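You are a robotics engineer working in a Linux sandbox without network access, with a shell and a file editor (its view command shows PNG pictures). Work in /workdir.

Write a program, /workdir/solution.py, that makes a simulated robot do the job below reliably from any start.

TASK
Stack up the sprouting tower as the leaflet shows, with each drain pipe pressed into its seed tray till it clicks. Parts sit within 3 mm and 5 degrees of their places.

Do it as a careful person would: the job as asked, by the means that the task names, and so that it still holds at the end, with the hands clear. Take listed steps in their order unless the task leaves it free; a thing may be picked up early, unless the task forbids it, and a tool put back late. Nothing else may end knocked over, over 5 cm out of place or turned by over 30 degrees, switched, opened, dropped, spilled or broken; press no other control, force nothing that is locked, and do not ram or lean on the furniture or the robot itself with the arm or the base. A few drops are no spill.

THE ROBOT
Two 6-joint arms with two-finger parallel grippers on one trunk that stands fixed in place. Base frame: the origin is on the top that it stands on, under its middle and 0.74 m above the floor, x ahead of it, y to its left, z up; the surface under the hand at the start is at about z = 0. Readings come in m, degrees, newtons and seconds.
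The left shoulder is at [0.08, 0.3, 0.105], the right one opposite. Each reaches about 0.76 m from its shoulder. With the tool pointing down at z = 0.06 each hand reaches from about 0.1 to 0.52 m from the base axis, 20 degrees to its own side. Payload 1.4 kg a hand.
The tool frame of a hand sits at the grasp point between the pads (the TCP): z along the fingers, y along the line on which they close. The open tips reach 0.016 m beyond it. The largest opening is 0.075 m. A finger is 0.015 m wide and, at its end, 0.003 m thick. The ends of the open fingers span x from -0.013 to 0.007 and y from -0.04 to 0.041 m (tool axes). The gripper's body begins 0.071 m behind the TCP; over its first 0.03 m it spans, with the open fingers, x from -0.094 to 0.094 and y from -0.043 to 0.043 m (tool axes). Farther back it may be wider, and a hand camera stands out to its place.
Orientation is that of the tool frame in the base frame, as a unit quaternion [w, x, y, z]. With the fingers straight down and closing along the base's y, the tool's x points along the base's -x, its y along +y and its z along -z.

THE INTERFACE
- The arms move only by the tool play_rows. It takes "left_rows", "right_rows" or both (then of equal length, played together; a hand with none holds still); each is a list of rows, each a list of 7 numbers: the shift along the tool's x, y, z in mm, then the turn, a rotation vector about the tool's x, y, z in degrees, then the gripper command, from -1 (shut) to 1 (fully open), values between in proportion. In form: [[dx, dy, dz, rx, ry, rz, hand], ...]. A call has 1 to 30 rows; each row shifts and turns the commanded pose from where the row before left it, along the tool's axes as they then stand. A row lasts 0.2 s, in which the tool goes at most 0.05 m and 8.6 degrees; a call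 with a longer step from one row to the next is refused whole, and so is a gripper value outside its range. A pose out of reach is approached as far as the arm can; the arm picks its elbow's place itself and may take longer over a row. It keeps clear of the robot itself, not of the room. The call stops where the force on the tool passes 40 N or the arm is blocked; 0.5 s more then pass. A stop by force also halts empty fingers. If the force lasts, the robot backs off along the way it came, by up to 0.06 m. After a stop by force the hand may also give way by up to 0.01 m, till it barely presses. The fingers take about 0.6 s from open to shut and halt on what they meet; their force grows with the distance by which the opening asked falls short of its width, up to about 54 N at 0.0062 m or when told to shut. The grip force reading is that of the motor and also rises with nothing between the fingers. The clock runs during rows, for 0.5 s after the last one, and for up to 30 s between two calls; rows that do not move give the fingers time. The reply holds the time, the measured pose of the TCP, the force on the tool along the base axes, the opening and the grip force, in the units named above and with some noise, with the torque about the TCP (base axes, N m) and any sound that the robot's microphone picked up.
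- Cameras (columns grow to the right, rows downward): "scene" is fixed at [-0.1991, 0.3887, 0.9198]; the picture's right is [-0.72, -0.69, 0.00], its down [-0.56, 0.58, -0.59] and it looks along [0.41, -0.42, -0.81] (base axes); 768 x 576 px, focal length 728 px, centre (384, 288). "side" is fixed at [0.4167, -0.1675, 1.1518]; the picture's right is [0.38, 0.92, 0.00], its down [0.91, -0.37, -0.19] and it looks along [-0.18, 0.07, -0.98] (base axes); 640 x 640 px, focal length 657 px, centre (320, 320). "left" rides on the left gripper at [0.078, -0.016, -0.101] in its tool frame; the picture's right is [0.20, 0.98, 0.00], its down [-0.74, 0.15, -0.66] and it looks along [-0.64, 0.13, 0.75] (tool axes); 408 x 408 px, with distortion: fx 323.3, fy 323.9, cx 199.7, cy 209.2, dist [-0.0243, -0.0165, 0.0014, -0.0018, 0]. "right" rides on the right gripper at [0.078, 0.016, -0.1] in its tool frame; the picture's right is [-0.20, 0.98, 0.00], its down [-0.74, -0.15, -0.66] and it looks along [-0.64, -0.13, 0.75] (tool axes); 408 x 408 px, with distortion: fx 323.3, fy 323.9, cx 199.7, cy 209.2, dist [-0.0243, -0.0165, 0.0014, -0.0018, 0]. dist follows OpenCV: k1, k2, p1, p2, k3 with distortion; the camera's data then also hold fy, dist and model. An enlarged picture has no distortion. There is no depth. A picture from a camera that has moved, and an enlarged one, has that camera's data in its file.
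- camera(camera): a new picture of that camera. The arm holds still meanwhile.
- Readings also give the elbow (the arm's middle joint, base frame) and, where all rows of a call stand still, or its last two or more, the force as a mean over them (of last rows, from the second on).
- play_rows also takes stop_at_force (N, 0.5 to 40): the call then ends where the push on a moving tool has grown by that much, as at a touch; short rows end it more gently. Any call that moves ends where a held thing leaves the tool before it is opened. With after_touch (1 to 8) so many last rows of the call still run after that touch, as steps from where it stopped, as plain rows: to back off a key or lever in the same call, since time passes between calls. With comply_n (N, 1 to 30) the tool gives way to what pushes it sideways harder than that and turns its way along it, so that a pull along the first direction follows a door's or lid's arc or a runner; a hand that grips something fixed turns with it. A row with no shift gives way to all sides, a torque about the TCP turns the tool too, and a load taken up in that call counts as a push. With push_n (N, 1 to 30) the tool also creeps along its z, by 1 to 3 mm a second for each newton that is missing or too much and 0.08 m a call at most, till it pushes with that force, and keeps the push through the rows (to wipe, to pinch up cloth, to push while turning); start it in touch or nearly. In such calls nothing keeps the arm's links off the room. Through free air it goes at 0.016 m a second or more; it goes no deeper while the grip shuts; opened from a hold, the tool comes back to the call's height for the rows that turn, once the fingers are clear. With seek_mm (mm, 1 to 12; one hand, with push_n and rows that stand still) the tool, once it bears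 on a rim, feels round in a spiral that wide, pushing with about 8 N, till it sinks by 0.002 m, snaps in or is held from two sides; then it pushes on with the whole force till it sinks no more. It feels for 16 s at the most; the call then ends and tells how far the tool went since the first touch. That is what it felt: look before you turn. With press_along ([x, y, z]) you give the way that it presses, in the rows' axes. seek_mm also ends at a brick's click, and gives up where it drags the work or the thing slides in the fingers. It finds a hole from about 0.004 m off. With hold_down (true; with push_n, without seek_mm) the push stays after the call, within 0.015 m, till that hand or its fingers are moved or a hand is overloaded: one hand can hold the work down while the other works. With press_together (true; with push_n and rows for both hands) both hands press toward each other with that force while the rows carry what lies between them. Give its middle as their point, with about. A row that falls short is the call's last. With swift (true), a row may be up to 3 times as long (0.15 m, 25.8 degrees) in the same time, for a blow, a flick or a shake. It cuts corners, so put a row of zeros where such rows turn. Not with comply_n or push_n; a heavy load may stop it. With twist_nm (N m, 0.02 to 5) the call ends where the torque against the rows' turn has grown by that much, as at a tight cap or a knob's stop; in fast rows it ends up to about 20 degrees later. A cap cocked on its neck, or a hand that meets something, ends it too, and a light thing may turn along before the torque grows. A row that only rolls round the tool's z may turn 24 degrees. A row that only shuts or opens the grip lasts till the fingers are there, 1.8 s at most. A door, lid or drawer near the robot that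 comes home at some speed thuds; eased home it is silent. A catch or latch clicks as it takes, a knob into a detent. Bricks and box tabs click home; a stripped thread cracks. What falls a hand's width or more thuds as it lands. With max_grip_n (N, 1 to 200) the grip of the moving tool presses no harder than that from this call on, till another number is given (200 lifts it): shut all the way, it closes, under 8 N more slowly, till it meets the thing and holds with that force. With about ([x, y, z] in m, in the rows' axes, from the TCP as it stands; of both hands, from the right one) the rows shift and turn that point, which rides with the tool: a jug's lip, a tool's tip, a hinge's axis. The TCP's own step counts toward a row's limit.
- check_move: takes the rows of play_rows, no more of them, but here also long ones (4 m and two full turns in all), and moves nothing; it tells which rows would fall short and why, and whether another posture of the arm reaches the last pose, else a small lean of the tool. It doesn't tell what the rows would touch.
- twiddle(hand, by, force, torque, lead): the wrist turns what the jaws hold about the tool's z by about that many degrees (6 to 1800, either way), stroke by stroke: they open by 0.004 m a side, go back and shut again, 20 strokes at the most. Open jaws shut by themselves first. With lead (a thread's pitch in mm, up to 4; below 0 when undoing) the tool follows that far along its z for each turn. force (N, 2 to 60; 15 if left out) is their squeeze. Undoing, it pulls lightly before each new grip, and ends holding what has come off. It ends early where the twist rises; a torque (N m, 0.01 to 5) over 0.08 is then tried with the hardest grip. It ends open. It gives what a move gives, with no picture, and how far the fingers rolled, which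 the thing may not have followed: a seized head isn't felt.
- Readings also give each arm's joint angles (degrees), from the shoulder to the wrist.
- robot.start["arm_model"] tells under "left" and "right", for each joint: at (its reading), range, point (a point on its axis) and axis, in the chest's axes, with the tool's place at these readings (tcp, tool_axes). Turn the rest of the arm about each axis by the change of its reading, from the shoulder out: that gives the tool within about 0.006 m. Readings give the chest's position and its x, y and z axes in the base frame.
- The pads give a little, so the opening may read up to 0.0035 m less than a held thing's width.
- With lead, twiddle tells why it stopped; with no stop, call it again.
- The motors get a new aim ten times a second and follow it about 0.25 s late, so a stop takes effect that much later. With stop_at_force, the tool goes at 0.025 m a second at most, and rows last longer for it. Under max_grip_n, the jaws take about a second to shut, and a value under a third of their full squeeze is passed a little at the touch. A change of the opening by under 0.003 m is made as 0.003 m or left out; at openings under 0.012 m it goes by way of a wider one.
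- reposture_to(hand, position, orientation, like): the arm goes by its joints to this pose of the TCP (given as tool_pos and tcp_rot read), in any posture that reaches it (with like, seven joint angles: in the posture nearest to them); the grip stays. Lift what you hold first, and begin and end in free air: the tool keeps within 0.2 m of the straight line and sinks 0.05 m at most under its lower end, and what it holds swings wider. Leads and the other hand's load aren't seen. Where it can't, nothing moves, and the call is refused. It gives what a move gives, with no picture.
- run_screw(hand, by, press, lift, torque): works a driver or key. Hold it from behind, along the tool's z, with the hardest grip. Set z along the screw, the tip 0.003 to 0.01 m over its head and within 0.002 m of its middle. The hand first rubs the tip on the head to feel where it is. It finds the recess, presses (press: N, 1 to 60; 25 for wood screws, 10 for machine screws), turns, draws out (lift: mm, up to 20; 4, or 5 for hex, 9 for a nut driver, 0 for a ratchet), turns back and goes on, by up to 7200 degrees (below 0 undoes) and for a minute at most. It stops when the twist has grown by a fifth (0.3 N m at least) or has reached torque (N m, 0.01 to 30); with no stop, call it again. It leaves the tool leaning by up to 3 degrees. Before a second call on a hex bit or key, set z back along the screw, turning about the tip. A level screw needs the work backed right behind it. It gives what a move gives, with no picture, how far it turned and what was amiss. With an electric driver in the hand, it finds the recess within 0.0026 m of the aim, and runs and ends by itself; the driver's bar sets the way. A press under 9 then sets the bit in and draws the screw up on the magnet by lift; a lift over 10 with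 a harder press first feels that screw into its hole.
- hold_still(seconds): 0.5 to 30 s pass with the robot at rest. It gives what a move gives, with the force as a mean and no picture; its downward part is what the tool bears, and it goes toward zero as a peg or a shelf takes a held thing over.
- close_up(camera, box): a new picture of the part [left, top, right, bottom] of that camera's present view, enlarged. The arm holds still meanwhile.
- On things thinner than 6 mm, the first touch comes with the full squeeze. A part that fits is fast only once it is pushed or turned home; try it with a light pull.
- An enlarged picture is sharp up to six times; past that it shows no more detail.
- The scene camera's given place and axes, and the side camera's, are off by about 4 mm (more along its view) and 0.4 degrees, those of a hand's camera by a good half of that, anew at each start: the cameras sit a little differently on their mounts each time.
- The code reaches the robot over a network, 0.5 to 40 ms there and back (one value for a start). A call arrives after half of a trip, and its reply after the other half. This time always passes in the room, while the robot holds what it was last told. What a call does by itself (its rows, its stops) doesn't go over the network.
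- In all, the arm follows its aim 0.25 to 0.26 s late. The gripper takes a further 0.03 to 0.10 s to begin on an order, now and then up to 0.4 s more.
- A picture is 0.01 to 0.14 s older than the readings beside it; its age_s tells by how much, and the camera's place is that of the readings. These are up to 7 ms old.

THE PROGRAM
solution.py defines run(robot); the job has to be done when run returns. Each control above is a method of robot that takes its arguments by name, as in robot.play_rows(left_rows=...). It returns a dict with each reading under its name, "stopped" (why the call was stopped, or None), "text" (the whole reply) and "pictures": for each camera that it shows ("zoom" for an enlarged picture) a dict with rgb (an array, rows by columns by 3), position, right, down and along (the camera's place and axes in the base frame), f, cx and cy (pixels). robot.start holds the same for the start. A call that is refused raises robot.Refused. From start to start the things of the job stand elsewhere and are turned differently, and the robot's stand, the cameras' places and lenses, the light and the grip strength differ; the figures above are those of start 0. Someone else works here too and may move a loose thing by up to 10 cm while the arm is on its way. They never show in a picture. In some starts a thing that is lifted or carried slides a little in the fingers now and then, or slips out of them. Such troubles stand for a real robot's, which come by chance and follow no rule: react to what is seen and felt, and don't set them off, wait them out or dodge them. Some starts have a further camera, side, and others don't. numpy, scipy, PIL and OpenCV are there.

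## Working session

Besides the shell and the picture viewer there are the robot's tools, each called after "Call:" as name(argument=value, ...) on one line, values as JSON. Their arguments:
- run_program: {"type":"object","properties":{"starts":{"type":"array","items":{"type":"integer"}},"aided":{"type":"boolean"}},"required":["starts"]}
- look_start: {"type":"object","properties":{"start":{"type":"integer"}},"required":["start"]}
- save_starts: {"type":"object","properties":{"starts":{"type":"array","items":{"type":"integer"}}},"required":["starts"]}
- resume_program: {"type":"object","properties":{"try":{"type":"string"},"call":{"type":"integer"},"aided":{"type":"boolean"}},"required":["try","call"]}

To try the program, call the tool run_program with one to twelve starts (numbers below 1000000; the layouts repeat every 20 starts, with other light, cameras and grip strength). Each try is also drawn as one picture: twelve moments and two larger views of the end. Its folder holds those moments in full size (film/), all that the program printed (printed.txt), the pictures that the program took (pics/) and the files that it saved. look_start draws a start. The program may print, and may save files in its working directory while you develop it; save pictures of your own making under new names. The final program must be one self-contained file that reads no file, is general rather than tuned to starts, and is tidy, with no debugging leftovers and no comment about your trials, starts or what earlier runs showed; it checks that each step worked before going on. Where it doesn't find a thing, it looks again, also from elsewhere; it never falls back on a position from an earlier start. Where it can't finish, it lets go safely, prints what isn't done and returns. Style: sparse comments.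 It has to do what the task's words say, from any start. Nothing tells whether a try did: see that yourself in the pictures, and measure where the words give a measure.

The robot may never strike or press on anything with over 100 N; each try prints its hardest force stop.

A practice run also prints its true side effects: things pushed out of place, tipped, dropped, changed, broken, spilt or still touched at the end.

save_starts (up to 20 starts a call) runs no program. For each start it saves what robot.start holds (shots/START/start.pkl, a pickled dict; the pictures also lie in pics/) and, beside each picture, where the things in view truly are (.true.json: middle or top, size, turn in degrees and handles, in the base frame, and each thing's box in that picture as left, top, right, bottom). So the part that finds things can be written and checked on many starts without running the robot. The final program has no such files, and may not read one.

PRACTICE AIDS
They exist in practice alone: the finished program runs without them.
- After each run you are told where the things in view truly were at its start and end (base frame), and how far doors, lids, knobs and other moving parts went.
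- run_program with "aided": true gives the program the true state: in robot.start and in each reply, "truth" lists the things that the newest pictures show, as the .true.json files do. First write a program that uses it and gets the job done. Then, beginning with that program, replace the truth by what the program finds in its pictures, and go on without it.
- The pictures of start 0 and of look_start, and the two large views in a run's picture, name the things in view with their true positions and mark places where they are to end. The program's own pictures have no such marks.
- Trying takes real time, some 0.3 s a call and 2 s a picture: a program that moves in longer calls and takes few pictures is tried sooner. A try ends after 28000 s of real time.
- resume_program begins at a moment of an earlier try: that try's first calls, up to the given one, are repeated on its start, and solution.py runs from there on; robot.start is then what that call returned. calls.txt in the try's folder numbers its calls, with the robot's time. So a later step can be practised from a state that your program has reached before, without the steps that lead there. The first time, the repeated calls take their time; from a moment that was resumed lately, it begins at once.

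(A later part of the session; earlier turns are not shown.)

```bash
cd /workdir && cat src/c_fit.py
```

```text
# ---------------------------------------------------------------- fitting shapes to pictures

def ramp(x, low, high):
    return np.clip((x - low) / (high - low), 0.0, 1.0)


def colour_match(rgb, colour):
    r, g, b = rgb[..., 0], rgb[..., 1], rgb[..., 2]
    top = np.maximum(np.maximum(r, g), b) + 6.0
    if colour == "red":
        return ramp((r - np.maximum(g, b)) / top, 0.33, 0.5)
    if colour == "white":
        return ramp((top - 6.0 - np.minimum(np.minimum(r, g), b)) / top, 0.38, 0.26)
    return ramp((g - np.maximum(r, b)) / top, 0.06, 0.16)


class View:
    """A picture without distortion, from a camera at T."""

    def __init__(self, picture, T, hiders=()):
        self.rgb = np.ascontiguousarray(picture["rgb"], np.float32)
        self.T, self.eye, self.hiders = T, T[:3, 3], list(hiders)
        self.f, self.centre = float(picture["f"]), np.array([picture["cx"], picture["cy"]], float)
        self.size = np.array(self.rgb.shape[1::-1], float)

    def project(self, points):
        c = (np.asarray(points) - self.eye) @ self.T[:3, :3]
        return self.centre + self.f * c[..., :2] / np.maximum(c[..., 2:], 1e-3)

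    def depth(self, points):
        return (np.asarray(points) - self.eye) @ self.T[:3, 2]

    def ray(self, uv):
        xy = (np.asarray(uv, float) - self.centre) / self.f
        return np.concatenate([xy, np.ones_like(xy[..., :1])], -1) @ self.T[:3, :3].T

    def on_level(self, uv, z):
        d = self.ray(uv)
        return self.eye + d * (z - self.eye[2]) / np.minimum(d[..., 2:], -1e-3)

    def inside(self, uv, border=0.0):
        return np.all((uv > border) & (uv < self.size - border), -1)

    def sample(self, uv, image=None):
        uv = np.asarray(uv, np.float32) - 0.5
        return cv2.remap(self.rgb if image is None else image, uv[..., 0], uv[..., 1], cv2.INTER_LINEAR,
                         borderMode=cv2.BORDER_REPLICATE)


class Edges:
    """A body's visible edges in some views, and the picture edges that lie across each of them."""

    def __init__(self, body, views, others, reach, count, plain=False):
        others = others(body) if callable(others) else others
        rows = [self.gather(body, v, others, reach, count, plain) for v in views]
        rows = [r for r in rows if r is not None]
        self.n = 0
        if rows:
            self.uv, self.normal, self.J, self.weight, self.outer, self.at, self.strength = map(np.concatenate, zip(*rows))
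            self.n = len(self.uv)

    @staticmethod
    def gather(body, view, others, reach, count, plain):
        shape, R = body.shape, body.T[:3, :3]
        depth = view.depth(body.middle)
        if depth < 0.02:
            return None
        span = min(shape.extent, 0.6 * view.size.max() * depth / view.f)
        step = max(span * 16 / count, 2.5 * depth / view.f)
        P, _, out, weight, outer = shape.contours(apply(inv(body.T), view.eye), step)
        P, out = apply(body.T, P), out @ R.T
        uv = view.project(P)
        keep = view.inside(uv, 4) & (view.depth(P) > 0.02)
        for other in list(others) + view.hiders:
            if keep.any():
                hit = other.first_hit(view.eye, P[keep] + out[keep] * 2e-4)
                if isinstance(other, Body) and other.shape.colour[-5:] == shape.colour[-5:]:
                    outer[keep] &= np.isinf(hit)
                keep[keep] = hit > 0.997
        if keep.sum() < 3:
            return None
        P, out, uv, weight, outer = P[keep], out[keep], uv[keep], weight[keep], outer[keep]
        normal = out @ view.T[:3, :2]
        size = np.linalg.norm(normal, axis=1)[:, None]
        normal /= size
        move = out * view.f / (view.depth(P)[:, None] * size)
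        J = np.c_[move, np.cross(P - body.middle, move) @ R[:, :2]]

        offsets = np.arange(-reach - 4, reach + 5)
        line = uv[:, None] + normal[:, None] * offsets[None, :, None]
        along = normal[:, None, ::-1] * [1.3, -1.3]
        strip = (view.sample(line) + view.sample(line + along) + view.sample(line - along)) / 3
        ahead, behind = 0.6 * strip[:, 4:-2] + 0.4 * strip[:, 5:-1], 0.6 * strip[:, 2:-4] + 0.4 * strip[:, 1:-5]
        rise = np.linalg.norm(ahead - behind, axis=2)
        level = (ahead + behind).mean(2) / 2 + 40.0
        left, mid, right = rise[:, :-2], rise[:, 1:-1], rise[:, 2:]
        peak = (mid > left) & (mid >= right) & view.inside(line[:, 4:-4], 2)
        at = offsets[4:-4] + np.clip(0.5 * (left - right) / np.minimum(left - 2 * mid + right, -1e-6), -0.5, 0.5)
        contrast = (mid / level[:, 1:-1]) ** 2
        strength = peak * contrast / (contrast + 0.09 ** 2)
        if not plain:
            inner, beyond = (strip[:, 1:-7] + strip[:, 2:-6]) / 2, (strip[:, 7:-1] + strip[:, 8:]) / 2
            own, there = colour_match(inner, shape.colour), colour_match(beyond, shape.colour)
            if shape.colour == "white":
                there = there * ramp(beyond.mean(2) / (inner.mean(2) + 1), 0.7, 0.95)
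            strength *= (0.15 + 0.85 * own) * np.where(outer[:, None], 1 - 0.6 * there, 0.3 + 0.7 * colour_match(beyond, shape.colour))
        best = np.argsort(-strength, 1)[:, :min(10, 2 + reach // 3)]
        return uv, normal, J, weight, outer, np.take_along_axis(at, best, 1), np.take_along_axis(strength, best, 1)

    def search(self, root, offset, reach, rng):
        """The shifts that fit best, by annealed sampling; root is a square root of the prior's covariance."""
        grid = np.arange(-reach - 1, reach + 1.1, 0.5)
        A = self.J @ root
        spread, V = np.linalg.eigh(A.T @ A / self.n)
        spread = np.sqrt(np.maximum(spread, 1e-12))
        centre = np.linalg.solve(root, -offset)
        seeds, blur = np.zeros((1, 5)), reach / 2.2
        while blur > 0.7:
            tries = np.repeat(seeds, 1200 // len(seeds), 0)
            tries = np.vstack([seeds, tries + (rng.standard_normal(tries.shape) * np.minimum(1.0, 0.8 * blur / spread)) @ V.T])
            blur /= 1.7
            table = (self.strength[:, :, None] * np.exp(-0.5 * ((grid - self.at[:, :, None]) / max(blur, 0.8)) ** 2)).max(1)
            table = (table * self.weight[:, None]).astype(np.float32)
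            index = np.clip(((tries @ A.T - grid[0]) * 2 + 0.5).astype(np.int32), 0, len(grid) - 1)
            score = table.ravel()[index + np.arange(self.n) * len(grid)].sum(1) / self.weight.sum()
            score -= 0.004 * ((tries - centre) ** 2).sum(1)
            seeds = tries[np.argsort(-score)[:24]]
        chosen = [seeds[0]]
        for s in seeds:
            if len(chosen) < 4 and all(np.abs(A @ (s - c)).mean() > 1.0 for c in chosen):
                chosen.append(s)
        return [root @ s for s in chosen]

    def polish(self, x, information, offset):
        for blur in (1.6, 1.2, 1.0, 0.8, 0.8, 0.8):
            gap = self.at - (self.J @ x)[:, None]
            like = self.strength * np.exp(-0.5 * (gap / blur) ** 2)
            k = like.argmax(1)[:, None]
            gap, like = np.take_along_axis(gap, k, 1)[:, 0], np.take_along_axis(like, k, 1)[:, 0]
            w = like * self.weight / 1.5 ** 2
            H = self.J.T @ (self.J * w[:, None]) + information
            x = x + np.linalg.solve(H, self.J.T @ (w * gap) - information @ (x + offset))
        return (like * self.weight).sum() / self.weight.sum(), x, H


def nudged(body, x):
    R = Rotation.from_rotvec(body.T[:3, :2] @ x[3:]).as_matrix() @ body.T[:3, :3]
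    return Body(body.shape, pose(R, body.middle + x[:3] - R @ body.shape.middle))


def fit(guess, views, shift, tilt, others=(), plain=False, count=260):
    """Lay a body on the pictures, starting from a guess that is off by about shift (m) and tilt (degrees).

    Either may be a matrix whose columns are the errors to expect. A plain fit goes by edges of any colour.
    The others may hide the body; a function gives them if they move with it.
    The result carries score (the share of its edges that were found), seen (their number) and doubt (m).
    """
    rng, prior = np.random.default_rng(0), np.zeros((5, 5))
    shift, tilt = np.dot(np.eye(3), shift), np.radians(np.dot(guess.T[:3, :2].T, tilt))
    prior[:3, :3], prior[3:, 3:] = shift @ shift.T, tilt @ tilt.T
    information, root = np.linalg.inv(prior), np.linalg.cholesky(prior)
    scale = max(v.f / max(v.depth(guess.middle), 0.05) for v in views)
    error = np.linalg.norm(shift, 2) + 0.6 * guess.shape.extent * np.linalg.norm(tilt, 2)
    reach = int(np.clip(2.2 * error * scale, 5, 60))
    body, offset = Body(guess.shape, guess.T), np.zeros(5)
    body.score, body.seen, body.support, body.doubt = 0.0, 0, 0.0, 1.0
    for reach in (reach, max(5, reach // 3), 4, 3):
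        edges = Edges(body, views, others, reach, count, plain)
        if edges.n < 12:
            body.score = 0.0
            break
        starts = edges.search(root, offset, reach, rng) if reach > 4 else [np.zeros(5)]
        results = [edges.polish(x, information, offset) for x in starts]
        score, x, H = max(results, key=lambda r: r[0] - 0.004 * (r[1] + offset) @ information @ (r[1] + offset))
        body, offset = nudged(body, x), offset + x
        body.score, body.seen, body.support = score, edges.n, (score - 0.3) * edges.weight.sum()
        body.covariance = np.linalg.inv(H)
        body.doubt = math.sqrt(np.linalg.eigvalsh(body.covariance[:3, :3])[-1])
    return body


def track(body, views, shift, tilt, others=()):
    """A fit from a good guess. Glossy rims take on the colours round them, so colour doesn't count here."""
    return fit(body, views, shift, tilt, others, True)


def likeliest(fits):
    return max(fits, key=lambda b: b.support)


def slide(view, bodies, others=()):
    """The turn of the camera, of up to 8 degrees, that lays the bodies' outlines on the borders of their colours."""
    scale, score = view.f / view.depth(bodies[0].middle), 0.0
    turns = np.dstack(np.meshgrid(*[np.linspace(-0.14, 0.14, 41)] * 2)).reshape(-1, 2)
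    for body in bodies:
        edges = Edges(body, [view], [b for b in [*bodies, *others] if b is not body], 3, 260)
        if edges.n and edges.outer.any():
            mask = cv2.GaussianBlur(colour_match(view.rgb, body.shape.colour), (0, 0), 0.003 * scale)
            uv, step = edges.uv[edges.outer] + view.f * turns[:, None], 0.004 * scale * edges.normal[edges.outer]
            score += (view.sample(uv - step, mask) - view.sample(uv + step, mask)).sum(1)
    u, v = turns[np.argmax(score * np.exp(-0.5 * (turns ** 2).sum(1) / 0.16 ** 2))]
    at = view.project(bodies[0].middle)
    R = turn_onto(view.ray(at), view.ray(at + view.f * np.array([u, v])))
    return pose(R, view.eye - R @ view.eye)


def refind(body, view, others=(), bulk=None):
    """A fit from a rough guess, first by the colour of the bulk that the body is part of.

    An inner rim may pass for the outer one, so other distances are tried too.
    """
    rough = [fit(Body(bulk or body.shape, body.T), [view], leeway(0.005, view.T[:3, :2] * s), 4, others) for s in (0.004, 0.012)]
    seen = Body(body.shape, likeliest(fit(b, [view], 0.003, 2, others) for b in rough).T)
    shifts = np.outer([0, -0.013, 0.013, -0.026, 0.026, -0.05], seen.middle - view.eye)
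    return likeliest(track(seen.moved(translation(d)), [view], 0.0015, 2, others) for d in shifts)
```

```bash
cd /workdir && cat src/d_arm.py
```

```text
# ---------------------------------------------------------------- one arm

OPEN = 0.075
STICTION = np.array([0.3, 0.7, 1.0, 0.9, 0.7, 0.8])
JITTER = np.array([0.12, 0.18, 0.18, 0.12, 0.1, 0.1])
JOINT_SETS = [[j for j in range(6) if k >> j & 1] for k in range(1, 64)]


class Setback(Exception):
    """A step went wrong in a way that a fresh look and another try may put right."""


def between(A, B, s):
    turn = from_rotvec(rotvec(A[:3, :3].T @ B[:3, :3]) * s)
    return pose(A[:3, :3] @ turn, A[:3, 3] + (B[:3, 3] - A[:3, 3]) * s)


def shifted(T, d):
    return pose(T[:3, :3], T[:3, 3] + d)


def steps_between(A, B, shift, turn):
    return max(np.linalg.norm(B[:3, 3] - A[:3, 3]) / shift, np.linalg.norm(rotvec(A[:3, :3].T @ B[:3, :3])) / turn)


def line(A, B, shift=0.012, turn=3.0):
    n = max(1, math.ceil(steps_between(A, B, shift, turn)))
    return [between(A, B, (i + 1) / n) for i in range(n)]


def camera_pose(picture):
    axes = np.array([picture["right"], picture["down"], picture["along"]], float).T
    return pose(Rotation.from_matrix(axes).as_matrix(), picture["position"])


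class Camera:
    """offset is how far things appear in it from where the room's map has them."""

    def __init__(self, robot, name):
        picture = robot.start["pictures"][name]
        self.robot, self.name, self.offset = robot, name, np.zeros(3)
        self.lens = {k: picture[k] for k in ("f", "cx", "cy", "rgb")}
        self.T = camera_pose(picture)

    def look(self, points=None, hiders=()):
        """A picture of the part of the view that shows these points, or of all of it."""
        view = View(self.lens, self.T)
        low, high = np.zeros(2), view.size
        if points is not None:
            uv = view.project(points)
            half = np.clip(((uv.max(0) - uv.min(0)) / view.size).max() / 2, 1 / 12, 1 / 2) * view.size
            middle = np.clip((uv.max(0) + uv.min(0)) / 2, half, view.size - half)
            low, high = middle - half, middle + half
        reply = self.robot.close_up(camera=self.name, box=[int(round(v)) for v in (*low, *high)])
        return View(reply["pictures"]["zoom"], self.T, hiders)


class Arm:
    """Moves one arm in spite of its joints' friction: each joint is aimed past its goal by what it takes to slip.

    held is the part in the fingers, in the tool's frame; exit is the shift that takes the hand out of a tight place.
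    """

    def __init__(self, robot, side):
        self.robot, self.side = robot, side
        self.camera, self.clicked = Camera(robot, side), False
        self.read(robot.start)
        self.aim, self.grip = self.T, 1.0
        self.mount = inv(self.T) @ self.camera.T
        self.slip = np.array([-STICTION, STICTION])
        self.offset, self.blind = np.zeros(3), 0.005
        self.hold = self.held = self.exit = None

    def read(self, reply):
        w, x, y, z = reply[self.side + "_tcp_rot"]
        self.T = pose(Rotation.from_quat([x, y, z, w]).as_matrix(), reply[self.side + "_tool_pos"])
        a, s = reply[self.side + "_joint angles"], 1 if self.side == "right" else -1
        self.q = np.array([s * a[0], a[1], a[3], a[4], s * (90 - a[5]), -s * a[6]], float)
        self.opening = reply[self.side + "_grip_width"]
        self.reply = reply
        self.clicked |= any(sound in str(reply.get("heard")) for sound in ("snap", "click"))

    def sync(self):
        """Make the aim known again, by setting it to where the tool is."""
        x, y, z, w = map(float, Rotation.from_matrix(self.T[:3, :3]).as_quat())
        self.aim = self.T
        try:
            self.read(self.robot.reposture_to(hand=self.side, position=self.T[:3, 3].tolist(), orientation=[w, x, y, z]))
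        except self.robot.Refused:
            pass

    def play(self, aims, grips=None, **options):
        rows, poses, last = [], [], self.aim
        for i, aim in enumerate(aims):
            for T in line(last, aim, 0.048, 8.3):
                step, last = inv(last) @ T, T
                rows.append([*map(float, step[:3, 3] * 1e3), *map(float, rotvec(step[:3, :3])),
                             self.grip if grips is None else float(grips[i])])
                poses.append(T)
        self.grip = rows[-1][6]
        size = math.ceil(len(rows) / math.ceil(len(rows) / 30))
        for i in range(0, len(rows), size):
            self.read(self.robot.play_rows(**{self.side + "_rows": rows[i:i + size]}, **options))
            self.aim = poses[i:i + size][-1]
            if self.reply["stopped"]:
                reason = self.reply["stopped"]
                self.sync()
                raise Setback(f"the {self.side} arm stopped: {reason}")

    def lead(self):
        return inverse(self.side, self.aim)[0] - self.q

    def follow(self, path, rest=1, **options):
        """Go through a list of joint angles, one for each row."""
        lead, last, aims = np.clip(self.lead(), *self.slip), self.q, []
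        for q in path:
            moving = np.abs(q - last) > 0.04
            lead = np.where(moving, np.where(q > last, self.slip[1], self.slip[0]), lead)
            last = np.where(moving, q, last)
            aims.append(forward(self.side, np.clip(q + lead, Q_LOW, Q_HIGH))[0])
        self.play(aims + aims[-1:] * rest, **options)

    def sweep(self, corners):
        path = []
        for a, b in zip(corners, corners[1:]):
            n = int(np.abs((b - a) * [1, 1, 0.9, 0.8, 0.7, 0.6]).max() / 3.5) + 2
            path += [a + (b - a) * (1 - math.cos(math.pi * (k + 1) / n)) / 2 for k in range(n)]
        self.follow(path, 2)

    def glide(self, goal, shift=0.012, rest=1, **options):
        self.follow([inverse(self.side, T)[0] for T in line(self.T, goal, shift, shift * 250)], rest, **options)

    def jog(self, change, rest):
        """Turn the joints whose change isn't zero, and leave the others slack."""
        before = self.q
        lead = np.where(change > 0, self.slip[1], np.where(change < 0, self.slip[0], self.slip.mean(0)))
        self.play([forward(self.side, np.clip(before + change + lead, Q_LOW, Q_HIGH))[0]] * (1 + rest))
        for j in np.flatnonzero(change):
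            way = int(change[j] > 0)
            gain = 0.5 if abs(self.q[j] - before[j]) > 0.12 else 0.8
            edge = self.slip[way, j] + gain * np.clip(before[j] + change[j] - self.q[j], -0.5, 0.5)
            self.slip[way, j] = np.clip(edge, (2 * way - 1) * STICTION[j] - 0.9, (2 * way - 1) * STICTION[j] + 0.9)

    def error(self, goal, point):
        return np.r_[apply(goal, point) - apply(self.T, point), rotvec(goal[:3, :3] @ self.T[:3, :3].T)]

    def settle(self, goal, point, tolerance, turn, tries=5):
        """Bring a point of the tool to its place at the goal, with as few joints as will do."""
        W = np.eye(6) / turn
        W[:3, :3] = gauge(tolerance)
        for n in range(tries + 1):
            e = W @ self.error(goal, point)
            good = max(np.linalg.norm(e[:3]), np.linalg.norm(e[3:])) < 1
            if good or n == tries:
                return good
            J = W @ jacobian(self.side, self.q, apply(self.T, point))
            noise = (J ** 2).sum(0) * JITTER ** 2
            options = []
            for js in JOINT_SETS:
                change = np.zeros(6)
                change[js] = np.linalg.solve(J[:, js].T @ J[:, js] + 0.05 * np.eye(len(js)), J[:, js].T @ e)
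                options.append((((e - J @ change) ** 2).sum() + 0.5 * noise[js].sum() + 0.05 * change @ change, js, change))
            change = min(options, key=lambda o: o[0])[2]
            self.jog(change, int(np.abs(change).max() > 0.8))

    def relax(self):
        return forward(self.side, self.q + self.slip.mean(0))[0]

    def set_opening(self, opening, **options):
        self.grip = float(np.clip(2 * opening / OPEN - 1, -1, 1))
        self.play([self.aim], **options)

    def look(self, points=None, hiders=()):
        self.camera.T = self.T @ self.mount
        return self.camera.look(points, [*hand_solids(self.T, self.opening, self.blind), *hiders])


def hull(body, margin):
    """Points round a body, for framing it in a picture."""
    a = np.linspace(0, 2 * np.pi, 12, endpoint=False)
    r, s = body.shape.radius + margin, body.shape
    return apply(body.T, [(r * math.cos(t), r * math.sin(t), z) for t in a for z in (s.low - margin, s.high + margin)])
```

```bash
cd /workdir && cat src/e_find.py src/f_plan.py src/g_room.py
```

```text
# ---------------------------------------------------------------- finding things

AREA = np.array([[0.06, -0.70], [0.64, 0.46]])
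BOARD_HALF, BOARD_TOP = 0.135, 0.008
BOARD_FACE = np.array([(a * BOARD_HALF, b * BOARD_HALF, BOARD_TOP) for a, b in ((-1, -1), (1, -1), (1, 1), (-1, 1))])
LEAFLET_FACE = np.array([(0, -0.21, 0), (0.153, -0.21, 0.265), (0.153, 0.21, 0.265), (0, 0.21, 0)])
LYING_TILT = {PIPE: 98.0, BELL: 90.0}


def wood_mask(view):
    r, g, b = np.moveaxis(view.rgb, 2, 0)
    return (r > g) & (g > b) & (b > 0.25 * r) & (b < 0.75 * r) & (g > 0.6 * r) & (g < 0.9 * r)


def colour_mask(view, colour):
    if colour == "dark":
        return colour_match(view.rgb, "white") * (1 - colour_mask(view, "white"))
    mask = colour_match(view.rgb, colour)
    if colour == "white":
        wood = wood_mask(view)
        blue = view.rgb[..., 2]
        level = np.median(blue[wood]) if wood.mean() > 0.03 else np.percentile(blue, 35)
        mask = mask * ramp(blue, 1.35 * level, 1.6 * level)
    return mask.astype(np.float32)


def open_mask(view, hiders, z=0.02):
    """Where the picture shows the level z with nothing in the way."""
    w, h = (view.size // 6).astype(int)
    uv = (np.dstack(np.meshgrid(np.arange(w), np.arange(h))).reshape(-1, 2) + 0.5) * view.size / [w, h]
    points = view.on_level(uv, z)
    free = view.ray(uv)[:, 2] < -0.15
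    for hider in hiders:
        if free.any():
            free[free] = hider.first_hit(view.eye, points[free]) > 1
    return cv2.resize(free.reshape(h, w).astype(np.float32), tuple(view.size.astype(int)))


def silhouette(view, body):
    mask = np.zeros(view.rgb.shape[:2], np.uint8)
    t = np.linspace(0, 2 * np.pi, 24, endpoint=False)
    shape = body.shape
    for pair in np.stack([shape.a, shape.b], 1)[shape.normal[:, 0] > 0.01]:
        uv = view.project(apply(body.T, np.vstack([np.c_[r * np.cos(t), r * np.sin(t), 0 * t + z] for r, z in pair])))
        cv2.fillConvexPoly(mask, cv2.convexHull(np.clip(uv, -5000, 5000).astype(np.int32)), 1)
    return mask


def colour_spots(view, shape, free, known, z=None):
    """Places where the picture has a patch of the shape's colour and size that no known body accounts for."""
    mask = colour_mask(view, shape.colour)
    for body in known:
        mask[cv2.dilate(silhouette(view, body), np.ones((5, 5))) > 0] = 0
    cell, z = max(shape.radius / 8, 0.002), BOARD_TOP + shape.middle[2] if z is None else z
    x, y = np.meshgrid(*(np.arange(a, b, cell) for a, b in AREA.T))
    points = np.dstack([x, y, 0 * x + z])
    uv = view.project(points)
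    seen = (view.sample(uv, free) * view.inside(uv) * (view.depth(points) > 0.03)).astype(np.float32)
    blur = 0.4 * cell * view.f / max(view.eye[2], 0.1)
    cover = view.sample(uv, cv2.GaussianBlur(mask, (0, 0), blur)) * seen
    n = int(2.4 * shape.extent / cell) + 1
    r = np.hypot(*np.mgrid[-n:n + 1, -n:n + 1]) * cell

    def share(region):
        kernel = np.float32(region / region.sum())
        weight = cv2.filter2D(seen, -1, kernel, borderType=cv2.BORDER_CONSTANT)
        return cv2.filter2D(cover, -1, kernel, borderType=cv2.BORDER_CONSTANT) / np.maximum(weight, 0.55)

    gap = 1.25 if shape.radius > 0.03 else 1.7
    score = share(r < 0.95 * shape.radius) - 0.8 * share((r > gap * shape.extent) & (r < (gap + 0.35) * shape.extent))
    size = int(shape.radius / cell) | 1
    peak = (score >= cv2.dilate(score, np.ones((size, size)))) & (score > (0.15 if shape is MESH else 0.3))
    return list(points[peak][np.argsort(-score[peak])][:8])


def nearest_patch(view, body, least=0.1):
    """Where a small body would be if it were the patch of its colour next to where it is expected."""
    scale = view.f / view.depth(body.middle)
    r = body.shape.radius * scale
    mask = colour_mask(view, body.shape.colour)
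    score = cv2.GaussianBlur(mask, (0, 0), 0.6 * r) - cv2.GaussianBlur(mask, (0, 0), 2 * r)
    v, u = np.indices(mask.shape)
    at = view.project(body.middle)
    score *= np.exp(-0.5 * (np.hypot(u - at[0], v - at[1]) / (0.018 * scale)) ** 2)
    _, best, _, uv = cv2.minMaxLoc(score)
    if best > least:
        return view.eye + view.ray(uv) * view.depth(body.middle)


def resting_axes(shape):
    lying = [rot(UP, a) @ rot([0, 1, 0], LYING_TILT[shape]) @ UP for a in range(0, 360, 15)] if shape in LYING_TILT else []
    return [UP, -UP] + lying if shape is not BASIN else [UP]


def identify(view, shape, point, others=(), depth_doubt=0.004):
    """The pose in which a shape that rests near this point fits the picture best."""
    guesses = [body_at(shape, point, axis, shape.middle[2]) for axis in resting_axes(shape)]
    ray = unit(point - view.eye)
    if shape not in LYING_TILT:
        fits = [fit(g, [view], np.diag([0.013, 0.013, depth_doubt]), 6, others) for g in guesses]
        return max((fit(f, [view], 0.002, 3, others) for f in fits), key=lambda f: f.support * (1 if f.axis[2] > 0 else 0.75))
    mask, free = colour_mask(view, shape.colour), open_mask(view, list(others) + view.hiders, point[2])
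    scale = view.f / view.depth(point)
    shrink = min(1.0, 1500 / scale)
    pad = int(0.04 * scale * shrink)
    signed = cv2.copyMakeBorder(cv2.resize((2 * mask - 1) * free, None, fx=shrink, fy=shrink, interpolation=cv2.INTER_AREA),
                                pad, pad, pad, pad, cv2.BORDER_CONSTANT)
    ranked, reach = [], int(0.008 * scale * shrink)
    for guess in guesses:
        outline = cv2.resize(silhouette(view, guess).astype(np.float32), None, fx=shrink, fy=shrink, interpolation=cv2.INTER_AREA)
        x, y, w, h = cv2.boundingRect((outline > 0).astype(np.uint8))
        if w:
            window = signed[y + pad - reach:y + pad + h + reach, x + pad - reach:x + pad + w + reach]
            _, overlap, _, at = cv2.minMaxLoc(cv2.matchTemplate(window, outline[y:y + h, x:x + w], cv2.TM_CCORR))
            moved = view.on_level(view.project(point) + (np.array(at) - reach) / shrink, point[2])
            ranked.append((overlap, guess.moved(pose(np.eye(3), moved - point))))
    ranked = [guess for _, guess in sorted(ranked, key=lambda r: -r[0])]
    chosen = []
    for guess in ranked:
        if len(chosen) < 5 and all(angle(guess.axis, c.axis) > 25 for c in chosen):
            chosen.append(guess)
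    doubt = 0.0015 * np.eye(3) + depth_doubt * np.outer(ray, ray)
    fits = [fit(guess, [view], doubt, 9, others) for guess in chosen] + [fit(g, [view], 0.005, 3, others) for g in guesses[:2]]
    return max(fits, key=lambda f: f.score * min(1, f.seen / 80))


def greenness(view, body):
    """Above zero for the trays' yellowish green, below zero for the lid's."""
    r, g, b = view.rgb[(silhouette(view, body) > 0) & (colour_match(view.rgb, "green") > 0.9)].T
    return float(np.clip((np.median((r - b) / g) - 0.08) / 0.06, -1, 1)) if len(g) else 0.0


def share_seen(view, body, others=()):
    points = apply(body.T, body.shape.rings(10))
    free = view.inside(view.project(points)) & (view.depth(points) > 0.03)
    for hider in [*view.hiders, *others]:
        if free.any():
            free[free] = hider.first_hit(view.eye, points[free]) > 1
    return free.mean()


def find_plate(view, corners, colour, free, low, high):
    """Where a flat four-cornered face of that colour stands: its pose on the table, and how well it fits."""
    mask = cv2.GaussianBlur(colour_mask(view, colour), (0, 0), 1.5)
    rest = wood_mask(view).astype(np.float32) if colour == "dark" else 1 - mask
    rim = np.vstack([np.linspace(a, b, 24)[1:-1] for a, b in zip(corners, np.roll(corners, -1, 0))])
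    inward = np.repeat([unit(d) for d in np.roll(corners, -2, 0) - np.roll(corners, -1, 0)], 22, 0)
    best = (low + high) / 2
    for span, step, turns, band in (((high - low) / 2, 0.008, (-10, -5, 0, 5, 10), 0.009), ((0.009, 0.009), 0.0015, range(-4, 5), 0.004)):
        x, y = np.meshgrid(*(c + np.arange(-s, s + 1e-6, step) for c, s in zip(best, span)))
        places, options = np.c_[x.ravel(), y.ravel(), 0 * x.ravel()], []
        for yaw in np.add(turns, best[2] if len(best) > 2 else 0):
            inner, outer = (view.project(places[:, None] + (rim + s * band * inward) @ rot(UP, yaw).T) for s in (1, -1))
            score = view.sample(inner, mask) * view.sample(outer, rest) * view.sample(inner, free) * view.inside(inner) * view.inside(outer)
            k = score.mean(1).argmax()
            options.append((score[k].mean(), *places[k, :2], yaw))
        quality, *best = max(options)
    return pose(rot(UP, best[2]), [best[0], best[1], 0]), quality


def fingertip(view):
    """The end of the finger that rises from the foot of an enlarged picture, if it stands out clearly."""
    red = cv2.GaussianBlur(view.rgb[..., 0], (0, 0), 1.2)
    h, w = red.shape
    behind = np.percentile(red[:h // 3, w // 4:-w // 4], 3)
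    labels = cv2.connectedComponents((red < 0.72 * behind).astype(np.uint8))[1]
    finger = labels == 1 + np.bincount(labels[-h // 8:, w // 4:-w // 4].ravel(), minlength=2)[1:].argmax()
    rows, mm = np.flatnonzero(finger.any(1)), view.f / 138
    if not len(rows) or not h / 4 < rows[0] < 0.7 * h:
        return None
    band = finger[rows[0] + int(mm):rows[0] + int(2 * mm)]
    if 3.7 < band.sum(1).mean() / mm < 4.8:
        return np.array([np.nonzero(band)[1].mean() + 0.5, rows[0]])


# ---------------------------------------------------------------- planning

JOINT_WEIGHT = np.array([1.0, 1.0, 0.8, 0.5, 0.4, 0.3])
TRAVEL_ROOM = 0.02


@functools.lru_cache(maxsize=None)
def hand_points(side, opening_mm):
    """Balls that cover a hand, in its tool frame. They swell with the distance from the tips, as the doubt does."""
    balls = []
    for z in (16, 13, 9, 4, -2, -10, -18, -26, -34, -46, -60):
        x0, x1, y0, y1 = (np.interp(-z, -FINGER[:, 0], FINGER[:, k]) for k in range(1, 5))
        xs = np.linspace(x0, x1, min(7, 2 + int((x1 - x0) / 6)))
        balls += [(x, s * (opening_mm / 2 + y), z, 0) for x in xs for y in (y0, y1) for s in (1, -1)]
    balls += [(x, y, z, 0) for x in np.linspace(-95, 8, 6) for y in np.linspace(-52, 52, 5) for z in (-66, -95)]
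    balls += [(-44, 0, z, 40) for z in (-110, -140, -170, -200)]
    y = -16 if side == "left" else 16
    balls += [(x, y * x / 87, -112, 9) for x in (10, 25, 40, 55, 70)] + [(87, y, -108, 19)]
    balls = np.array(balls, float) * 1e-3
    balls[:, 3] += 0.05 * np.maximum(np.linalg.norm(balls[:, :3] - [0, 0, 0.016], axis=1) - 0.02, 0)
    return balls


def arm_points(side, q, opening, held=None):
    T, joints = forward(side, q)
    balls = hand_points(side, round(opening * 1e3))
    if held is not None:
        rings = apply(held.T, held.shape.rings(24 if held.extent > 0.03 else 8))
        balls = np.vstack([balls, np.c_[rings, np.zeros(len(rings))]])
    links = np.vstack([np.linspace(joints[2], joints[3], 6), np.linspace(joints[3], joints[4], 3)])
    return np.vstack([np.c_[apply(T, balls[:, :3]), balls[:, 3]], np.c_[links, np.full(9, 0.055)]])


class Obstacles:
    def __init__(self, solids):
        self.solids = list(solids)
        self.middles = np.array([s.middle for s in self.solids]).reshape(-1, 3)
        self.extents = np.array([s.extent for s in self.solids])

    def clearance(self, balls, enough):
        near = cdist(self.middles, balls[:, :3]) - self.extents[:, None] - balls[:, 3] < enough
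        for k in np.flatnonzero(near.any(1)):
            enough = min(enough, (self.solids[k].distance(balls[near[k], :3]) - balls[near[k], 3]).min())
        return enough


def own_clearance(side, q, balls):
    """How far a hand keeps from its own arm's foot and upper arm."""
    _, joints = forward(side, q)
    links = np.vstack([np.linspace(arm_base(side), joints[0], 3), np.linspace(joints[0], joints[1], 7)])
    return (cdist(links, balls[:-9, :3]) - balls[:-9, 3]).min() - 0.05


def find_path(side, start, goal, opening, held, obstacles):
    """Corners of a path between two postures that keeps clear, or None."""
    def room(q):
        balls = arm_points(side, q, opening, held)
        return min(obstacles.clearance(balls, TRAVEL_ROOM), own_clearance(side, q, balls))

    ends = [(forward(side, q)[0][:3, 3], room(q) - 0.002) for q in (start, goal)]

    def clear(q):
        p = forward(side, q)[0][:3, 3]
        return room(q) >= min([TRAVEL_ROOM] + [r + 0.25 * max(np.linalg.norm(p - e) - 0.01, 0) for e, r in ends])

    def passable(a, b):
        n = int(np.abs((b - a) * JOINT_WEIGHT).max() / 1.5) + 1
        return all(clear(a + (b - a) * k / n) for k in sorted(range(1, n), key=lambda k: -(k & -k)))

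    rng, nodes, known = np.random.default_rng(1), [start, goal], {}
    for spread in (0, 0.4, 0.8, 1.3):
        for _ in range(120 if spread else 0):
            q = start + (goal - start) * np.clip(rng.uniform(-0.3, 1.3), 0, 1)
            q = np.clip(q + spread * rng.normal([0, -8, -8, 0, 0, 0], [10, 14, 16, 14, 8, 12]), Q_LOW + 4, Q_HIGH - 4)
            if np.abs(inverse(side, forward(side, q)[0])[0] - q).max() < 0.1 and q[2] > 38 and clear(q):
                nodes.append(q)
        cost = cdist(nodes * JOINT_WEIGHT, nodes * JOINT_WEIGHT) + 8.0
        for _ in range(60):
            for (a, b), ok in known.items():
                cost[a, b] = cost[b, a] = cost[a, b] if ok else np.inf
            before = dijkstra(cost, indices=1, return_predecessors=True)[1]
            if before[0] < 0:
                break
            route = [0]
            while route[-1] != 1:
                route.append(before[route[-1]])
            for a, b in zip(route, route[1:]):
                if (a, b) not in known:
                    known[a, b] = passable(nodes[a], nodes[b])
                if not known[a, b]:
                    break
            else:
                return [nodes[k] for k in route]


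def within_reach(side, T, margin=4.0):
    """This pose, or the one leaning outward from it by as little as lets the arm get there."""
    across = heading(bearing(T[:3, 3] - arm_base(side)) - 90)
    for lean in range(0, 46, 3):
        leaning = pose(rot(across, lean) @ T[:3, :3], T[:3, 3])
        if inverse(side, leaning)[1] > margin:
            return leaning


def finger_chord(direction, depth):
    """The two ends of the line across a finger's face, that far behind its foremost point in a direction (mm)."""
    edge = np.vstack([FINGER[:, [1, 3, 0]], FINGER[::-1, [2, 3, 0]]]) * [1, 0, 1]
    level = edge @ direction - (FINGER[0, 0] * direction[2] + max(FINGER[0, 1:3] * direction[0])) + depth
    ends = [a + (b - a) * s / (s - t) for a, b, s, t in zip(edge, np.roll(edge, -1, 0), level, np.roll(level, -1)) if (s > 0) != (t > 0)]
    return np.array(ends[:2])


class Hold:
    """A way to take a part. Its axis lies in the fingers' plane, at `slant` degrees from pointing at the wrist."""

    def __init__(self, shape, slant, point, height, width, play, final, cost):
        R = rot([0, 1, 0], 180 + slant)
        self.body = Body(shape, pose(R, (point - R[:, 2] * height) * 1e-3))
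        self.width, self.opening, self.final, self.cost = width * 1e-3, (width + play) * 1e-3, final, cost


def end_hold(shape, slant, tips, level, width, play, cost=0.0, aside=0.0):
    """From one end, with the tips at the height `tips` and the axis through the middle of the pads `level` behind them."""
    axis = rot([0, 1, 0], 180 + slant)[:, 2]
    way = 1 if abs(slant) < 90 else -1
    point = finger_chord(-way * axis, level).mean(0) + [0, aside, 0]
    return Hold(shape, slant, point, tips + way * level, width, play, way > 0, cost)


def side_hold(shape, slant, edge, depth, width, play, cost=0.0):
    """From the side, with the tips `depth` past the axis and the fingers reaching up to the height `edge`."""
    R = rot([0, 1, 0], 180 + slant)
    ends = finger_chord(R[:, 0] * np.sign(R[2, 0]), depth)
    return Hold(shape, slant, ends[(ends @ R[:, 2]).argmax()], edge, width, play, False, cost)


HOLDS = {
    TRAY: [end_hold(TRAY, a, 29, 16, 3, 19, abs(a - 15) / 25, s * 56.5) for a in (-15, 0, 10, 20, 30, 38, 46) for s in (1, -1)],
    MESH: [end_hold(MESH, a, 7, 7, 34, 14, abs(a - 10) / 15) for a in (-10, 0, 10, 18, 26, 34)],
    LID: [end_hold(LID, a, 16.5, 8, 24, 16, abs(a - 10) / 15) for a in (-10, 0, 10, 18, 26, 34, 42)],
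    BELL: [end_hold(BELL, a, 13, 6, 26, 9, abs(a - 12) / 20) for a in (0, 10, 18, 26, 34, 42)]
    + [end_hold(BELL, 180 + a, 11, 6, 26, 9) for a in (0, 15, 30)]
    + [side_hold(BELL, a, 11, 8, 26, 9) for a in (-105, -90, -75, 90, 105, 120)],
    PIPE: [end_hold(PIPE, a, tips, 6, 12, 10, abs(a - 11) / 6 + (tips - 11.5) / 2) for a in (5, 11, 17, 24) for tips in (11.5, 13.5, 15)]
    + [end_hold(PIPE, 180 + a, 6, 3, 9.6, 9) for a in (0, 12, 24)]
    + [side_hold(PIPE, a, 10.5, 4.5, 16, 7, abs(a + 92) / 25 if a < 0 else 2) for a in (-115, -102, -92, -82, -70, 110, 122, 133)],
}


def way_out(body):
    """The direction in which a resting part is lifted."""
    return body.axis * np.sign(body.axis[2]) if abs(body.axis[2]) > 0.9 else UP


def best_pose(side, held, body, way, lifts, opening, things, supports, step=10):
    """The best tool pose for having `held` (in the tool's frame) where `body` is, coming in along `way`.

    The tool must get there, and to the first of the `lifts` before it, with no change of lean. Gives (cost, pose).
    """
    y = np.cross(UP, body.axis) if abs(body.axis[2]) < 0.9 else np.cross(body.axis, [1.0, 0, 0])
    level = pose(np.c_[unit(np.cross(y, body.axis)), unit(y), body.axis], body.origin)
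    cheapest, back = (np.inf, None), inv(held.T)
    for spin in range(0, 360, step):
        T = level @ pose(rot(UP, spin), 0) @ back
        q, margin = inverse(side, T)
        if margin > 3:
            margin = min(margin, inverse(side, shifted(T, way * lifts[0]))[1])
        cost = 12 / max(margin, 1) + (q[4] / 45) ** 2 + (q[5] / 120) ** 2
        if margin < 3 or abs(q[4]) > 75 or cost >= cheapest[0]:
            continue
        balls = arm_points(side, q, opening)
        if supports.clearance(balls, 0.002) < 0.0012 or own_clearance(side, q, balls) < 0.005:
            continue
        room = 0.008
        for lift in (0, *lifts):
            room = things.clearance(balls + [*way * lift, 0], room)
        if room > 0.0005:
            cheapest = min(cheapest, (cost + 3 * (1 - room / 0.008) ** 2, T), key=lambda b: b[0])
    return cheapest


# ---------------------------------------------------------------- the map of the room

COUNT = {BASIN: 1, TRAY: 3, PIPE: 3, MESH: 3, BELL: 3, LID: 1}
TABLE = box((-1, 2), (-2, 2), (-0.2, 0))
CLUTTER = box((0.1, 0.7), (-0.8, 0.8), (0, 0.06))
MAST = [bar([0, 0, 0], [0, 0, 0.06], 0.048), bar([-0.01, 0, 0.1], [-0.15, 0, 0.8], 0.033)]
BOARD = box((-BOARD_HALF, BOARD_HALF), (-BOARD_HALF, BOARD_HALF), (0, BOARD_TOP))
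SOCKET = Shape("socket", "dark", [(5.3, 0), (9, 0), (9, 9), (5.3, 9)])
SOCKET_PLACES = [(-0.045, y, BOARD_TOP) for y in (-0.028, -0.072, -0.116)]
STAND = Convex(np.vstack([LEAFLET_FACE, LEAFLET_FACE[[0, 3]] + [0.2, 0, 0]]))
BEHIND_STAND = box((0.22, 0.5), (-1.2, 1.2), (0, 1))
BESIDE_BOARD = box((-0.5, 0.5), (0.33, 0.9), (0, 0.1))


class Room:
    """Where things are, as the first camera that saw them has it."""

    def __init__(self):
        self.loose, self.tower = [], []
        self.plates = {}
        self.supports, self.fixtures, self.screens = [TABLE], list(MAST), list(MAST)

    def find_furniture(self, view, offset):
        free = open_mask(view, view.hiders)
        for name, face, colour, low, high in (("leaflet", LEAFLET_FACE, "white", (0.35, -0.35), (0.68, 0.1)),
                                              ("tray board", BOARD_FACE, "dark", (0.2, -0.08), (0.5, 0.3)),
                                              ("mesh board", BOARD_FACE, "dark", (0.2, -0.58), (0.5, -0.2))):
            if self.plates.get(name, (None, 0))[1] < 0.3:
                T, quality = find_plate(view, face, colour, free, np.array(low), np.array(high))
                if quality > self.plates.get(name, (None, 0.2 if colour == "white" else 0.1))[1]:
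                    self.plates[name] = (shifted(T, -offset * [1, 1, 0]), quality)
        places = {name: T for name, (T, _) in self.plates.items()}
        self.supports = [TABLE] + [BOARD.moved(T) for name, T in places.items() if name != "leaflet"]
        self.fixtures, self.screens = list(MAST), list(MAST)
        if "leaflet" in places:
            self.screens.append(STAND.moved(places["leaflet"], 0.006))
            self.fixtures += [STAND.moved(places["leaflet"], 0.003), BEHIND_STAND.moved(places["leaflet"])]
        if "tray board" in places:
            self.fixtures += [body_at(SOCKET, apply(places["tray board"], p)) for p in SOCKET_PLACES]
            self.fixtures.append(BESIDE_BOARD.moved(places["tray board"]))

    def parts(self, shape):
        return [b for b in self.loose if b.shape is shape]

    def missing(self):
        return [shape for shape, n in COUNT.items() if sum(b.shape is shape for b in self.loose + self.tower) < n]

    def grounded(self, body, eye):
        """The body, slid along the line of sight till it rests on the table or a board."""
        ray = (body.middle - eye) / (eye[2] - body.middle[2])
        rings, supports = apply(body.T, body.shape.rings()), Obstacles([TABLE] if body.shape is BASIN else self.supports)
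        for drop in np.arange(-0.02, 0.02, 0.0005):
            if supports.clearance(np.c_[rings + ray * drop, np.zeros(len(rings))], 0.001) < 0.0003:
                return body.moved(translation(ray * drop))
        return body

    def recognise(self, eye, view, group, spot, others):
        """Take a closer look at a patch of colour; gives the part that it is, if any."""
        close = eye.look(hull(body_at(group[0], spot, UP, group[0].middle[2]), 0.014), view.hiders)
        options = []
        for shape in group:
            point = close.on_level(close.project(spot), 0.005 + eye.offset[2] + shape.middle[2])
            body = identify(close, shape, point, others, 0.006)
            if body.score > 0.5 and body.seen > 60:
                colour = {TRAY: 0.25, LID: -0.25}.get(shape, 0) * greenness(close, body)
                options.append((body.score + colour, body))
        if options:
            rank, body = max(options, key=lambda o: o[0])
            if rank > 0.55 and share_seen(close, body) > 0.4:
                return body

    def view(self, eye, hiders):
        return eye.look(None, hiders + [s.moved(translation(eye.offset)) for s in self.screens])

    def in_view(self, eye, view, parts, share):
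        """Those of the parts that this view shows: each with its body there and what stands round it."""
        placed = {b: b.moved(translation(eye.offset)) for b in self.loose + self.tower}
        for part in parts:
            others = [body for b, body in placed.items() if b is not part and not b.shape.small]
            if share_seen(view, placed[part], others) > share:
                yield part, placed[part], others

    def register(self, eye, view, near=None):
        """Learn a camera's offset from the parts that it sees; with `near`, from those round that point."""
        offsets = []
        parts = [b for b in self.loose + self.tower[:len(self.tower) == 1] if near is not None or not b.shape.small]
        parts.sort(key=lambda b: 0 if near is None else np.linalg.norm(b.middle - near))
        for part, body, others in self.in_view(eye, view, parts, 0.55):
            if part.shape.small:
                middle = nearest_patch(view, body, 0.25)
            else:
                seen = fit(body, [view], np.diag([0.012, 0.012, 0.004]), 4, others)
                middle = seen.middle if seen.score > 0.5 else None
            if middle is not None:
                offsets.append((middle - part.middle) * [1, 1, 0])
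            if len(offsets) == 5:
                break
        if offsets:
            offsets = np.array(offsets)
            votes = np.exp(-0.5 * (cdist(offsets, offsets) / 0.008) ** 2)
            best = np.argmax(votes.sum(1) - 20 * np.linalg.norm(offsets - eye.offset, axis=1))
            eye.offset = np.clip(votes[best] @ offsets / votes[best].sum(), -0.035, 0.035)

    def forget_moved(self, eye, view):
        for part, body, others in list(self.in_view(eye, view, self.loose + self.tower[:len(self.tower) == 1], 0.65)):
            if part.shape.small:
                inside = silhouette(view, body) > 0
                there = colour_mask(view, part.shape.colour)[inside].mean() > 0.35
            else:
                seen = fit(body, [view], 0.004, 3, others)
                there = seen.score > 0.4 and np.linalg.norm(seen.middle - body.middle) < 0.012
            if not there:
                (self.loose if part in self.loose else self.tower).remove(part)

    def search(self, eye, view, wanted, slack=0.0):
        """Add the wanted kinds of part that this view shows and the map lacks. The view may be off by `slack`."""
        shift = translation(eye.offset)
        for group in ((TRAY, LID), (MESH, BASIN), (BELL,), (PIPE,)):
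            if not set(group) & set(wanted) & set(self.missing()):
                continue
            known = [b.moved(shift) for b in self.loose + self.tower]
            free = open_mask(view, view.hiders, -0.004 if group[0].colour == "white" else 0.02)
            for spot in colour_spots(view, group[0], free, known):
                guess = body_at(group[0], spot, UP, group[0].middle[2])
                if set(group) & set(self.missing()) and not any(b.shape in group and self.overlap(guess, b, slack) for b in known):
                    body = self.recognise(eye, view, group, spot, [b for b in known if not b.shape.small])
                    if body is not None and body.shape in self.missing() and not any(self.overlap(body, b, slack) for b in known):
                        known.append(body)
                        self.enter(self.grounded(body.moved(inv(shift)), view.eye - eye.offset))

    def enter(self, body):
        if body.shape is BASIN:
            self.tower = [body_at(BASIN, body.origin * [1, 1, 0])]
        else:
            self.loose.append(body)

    @staticmethod
    def overlap(a, b, slack=0.0):
        near = 0.011 + slack * (a.shape is b.shape) if a.shape.small or b.shape.small else 0.06
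        return np.linalg.norm(a.middle - b.middle) < near
```

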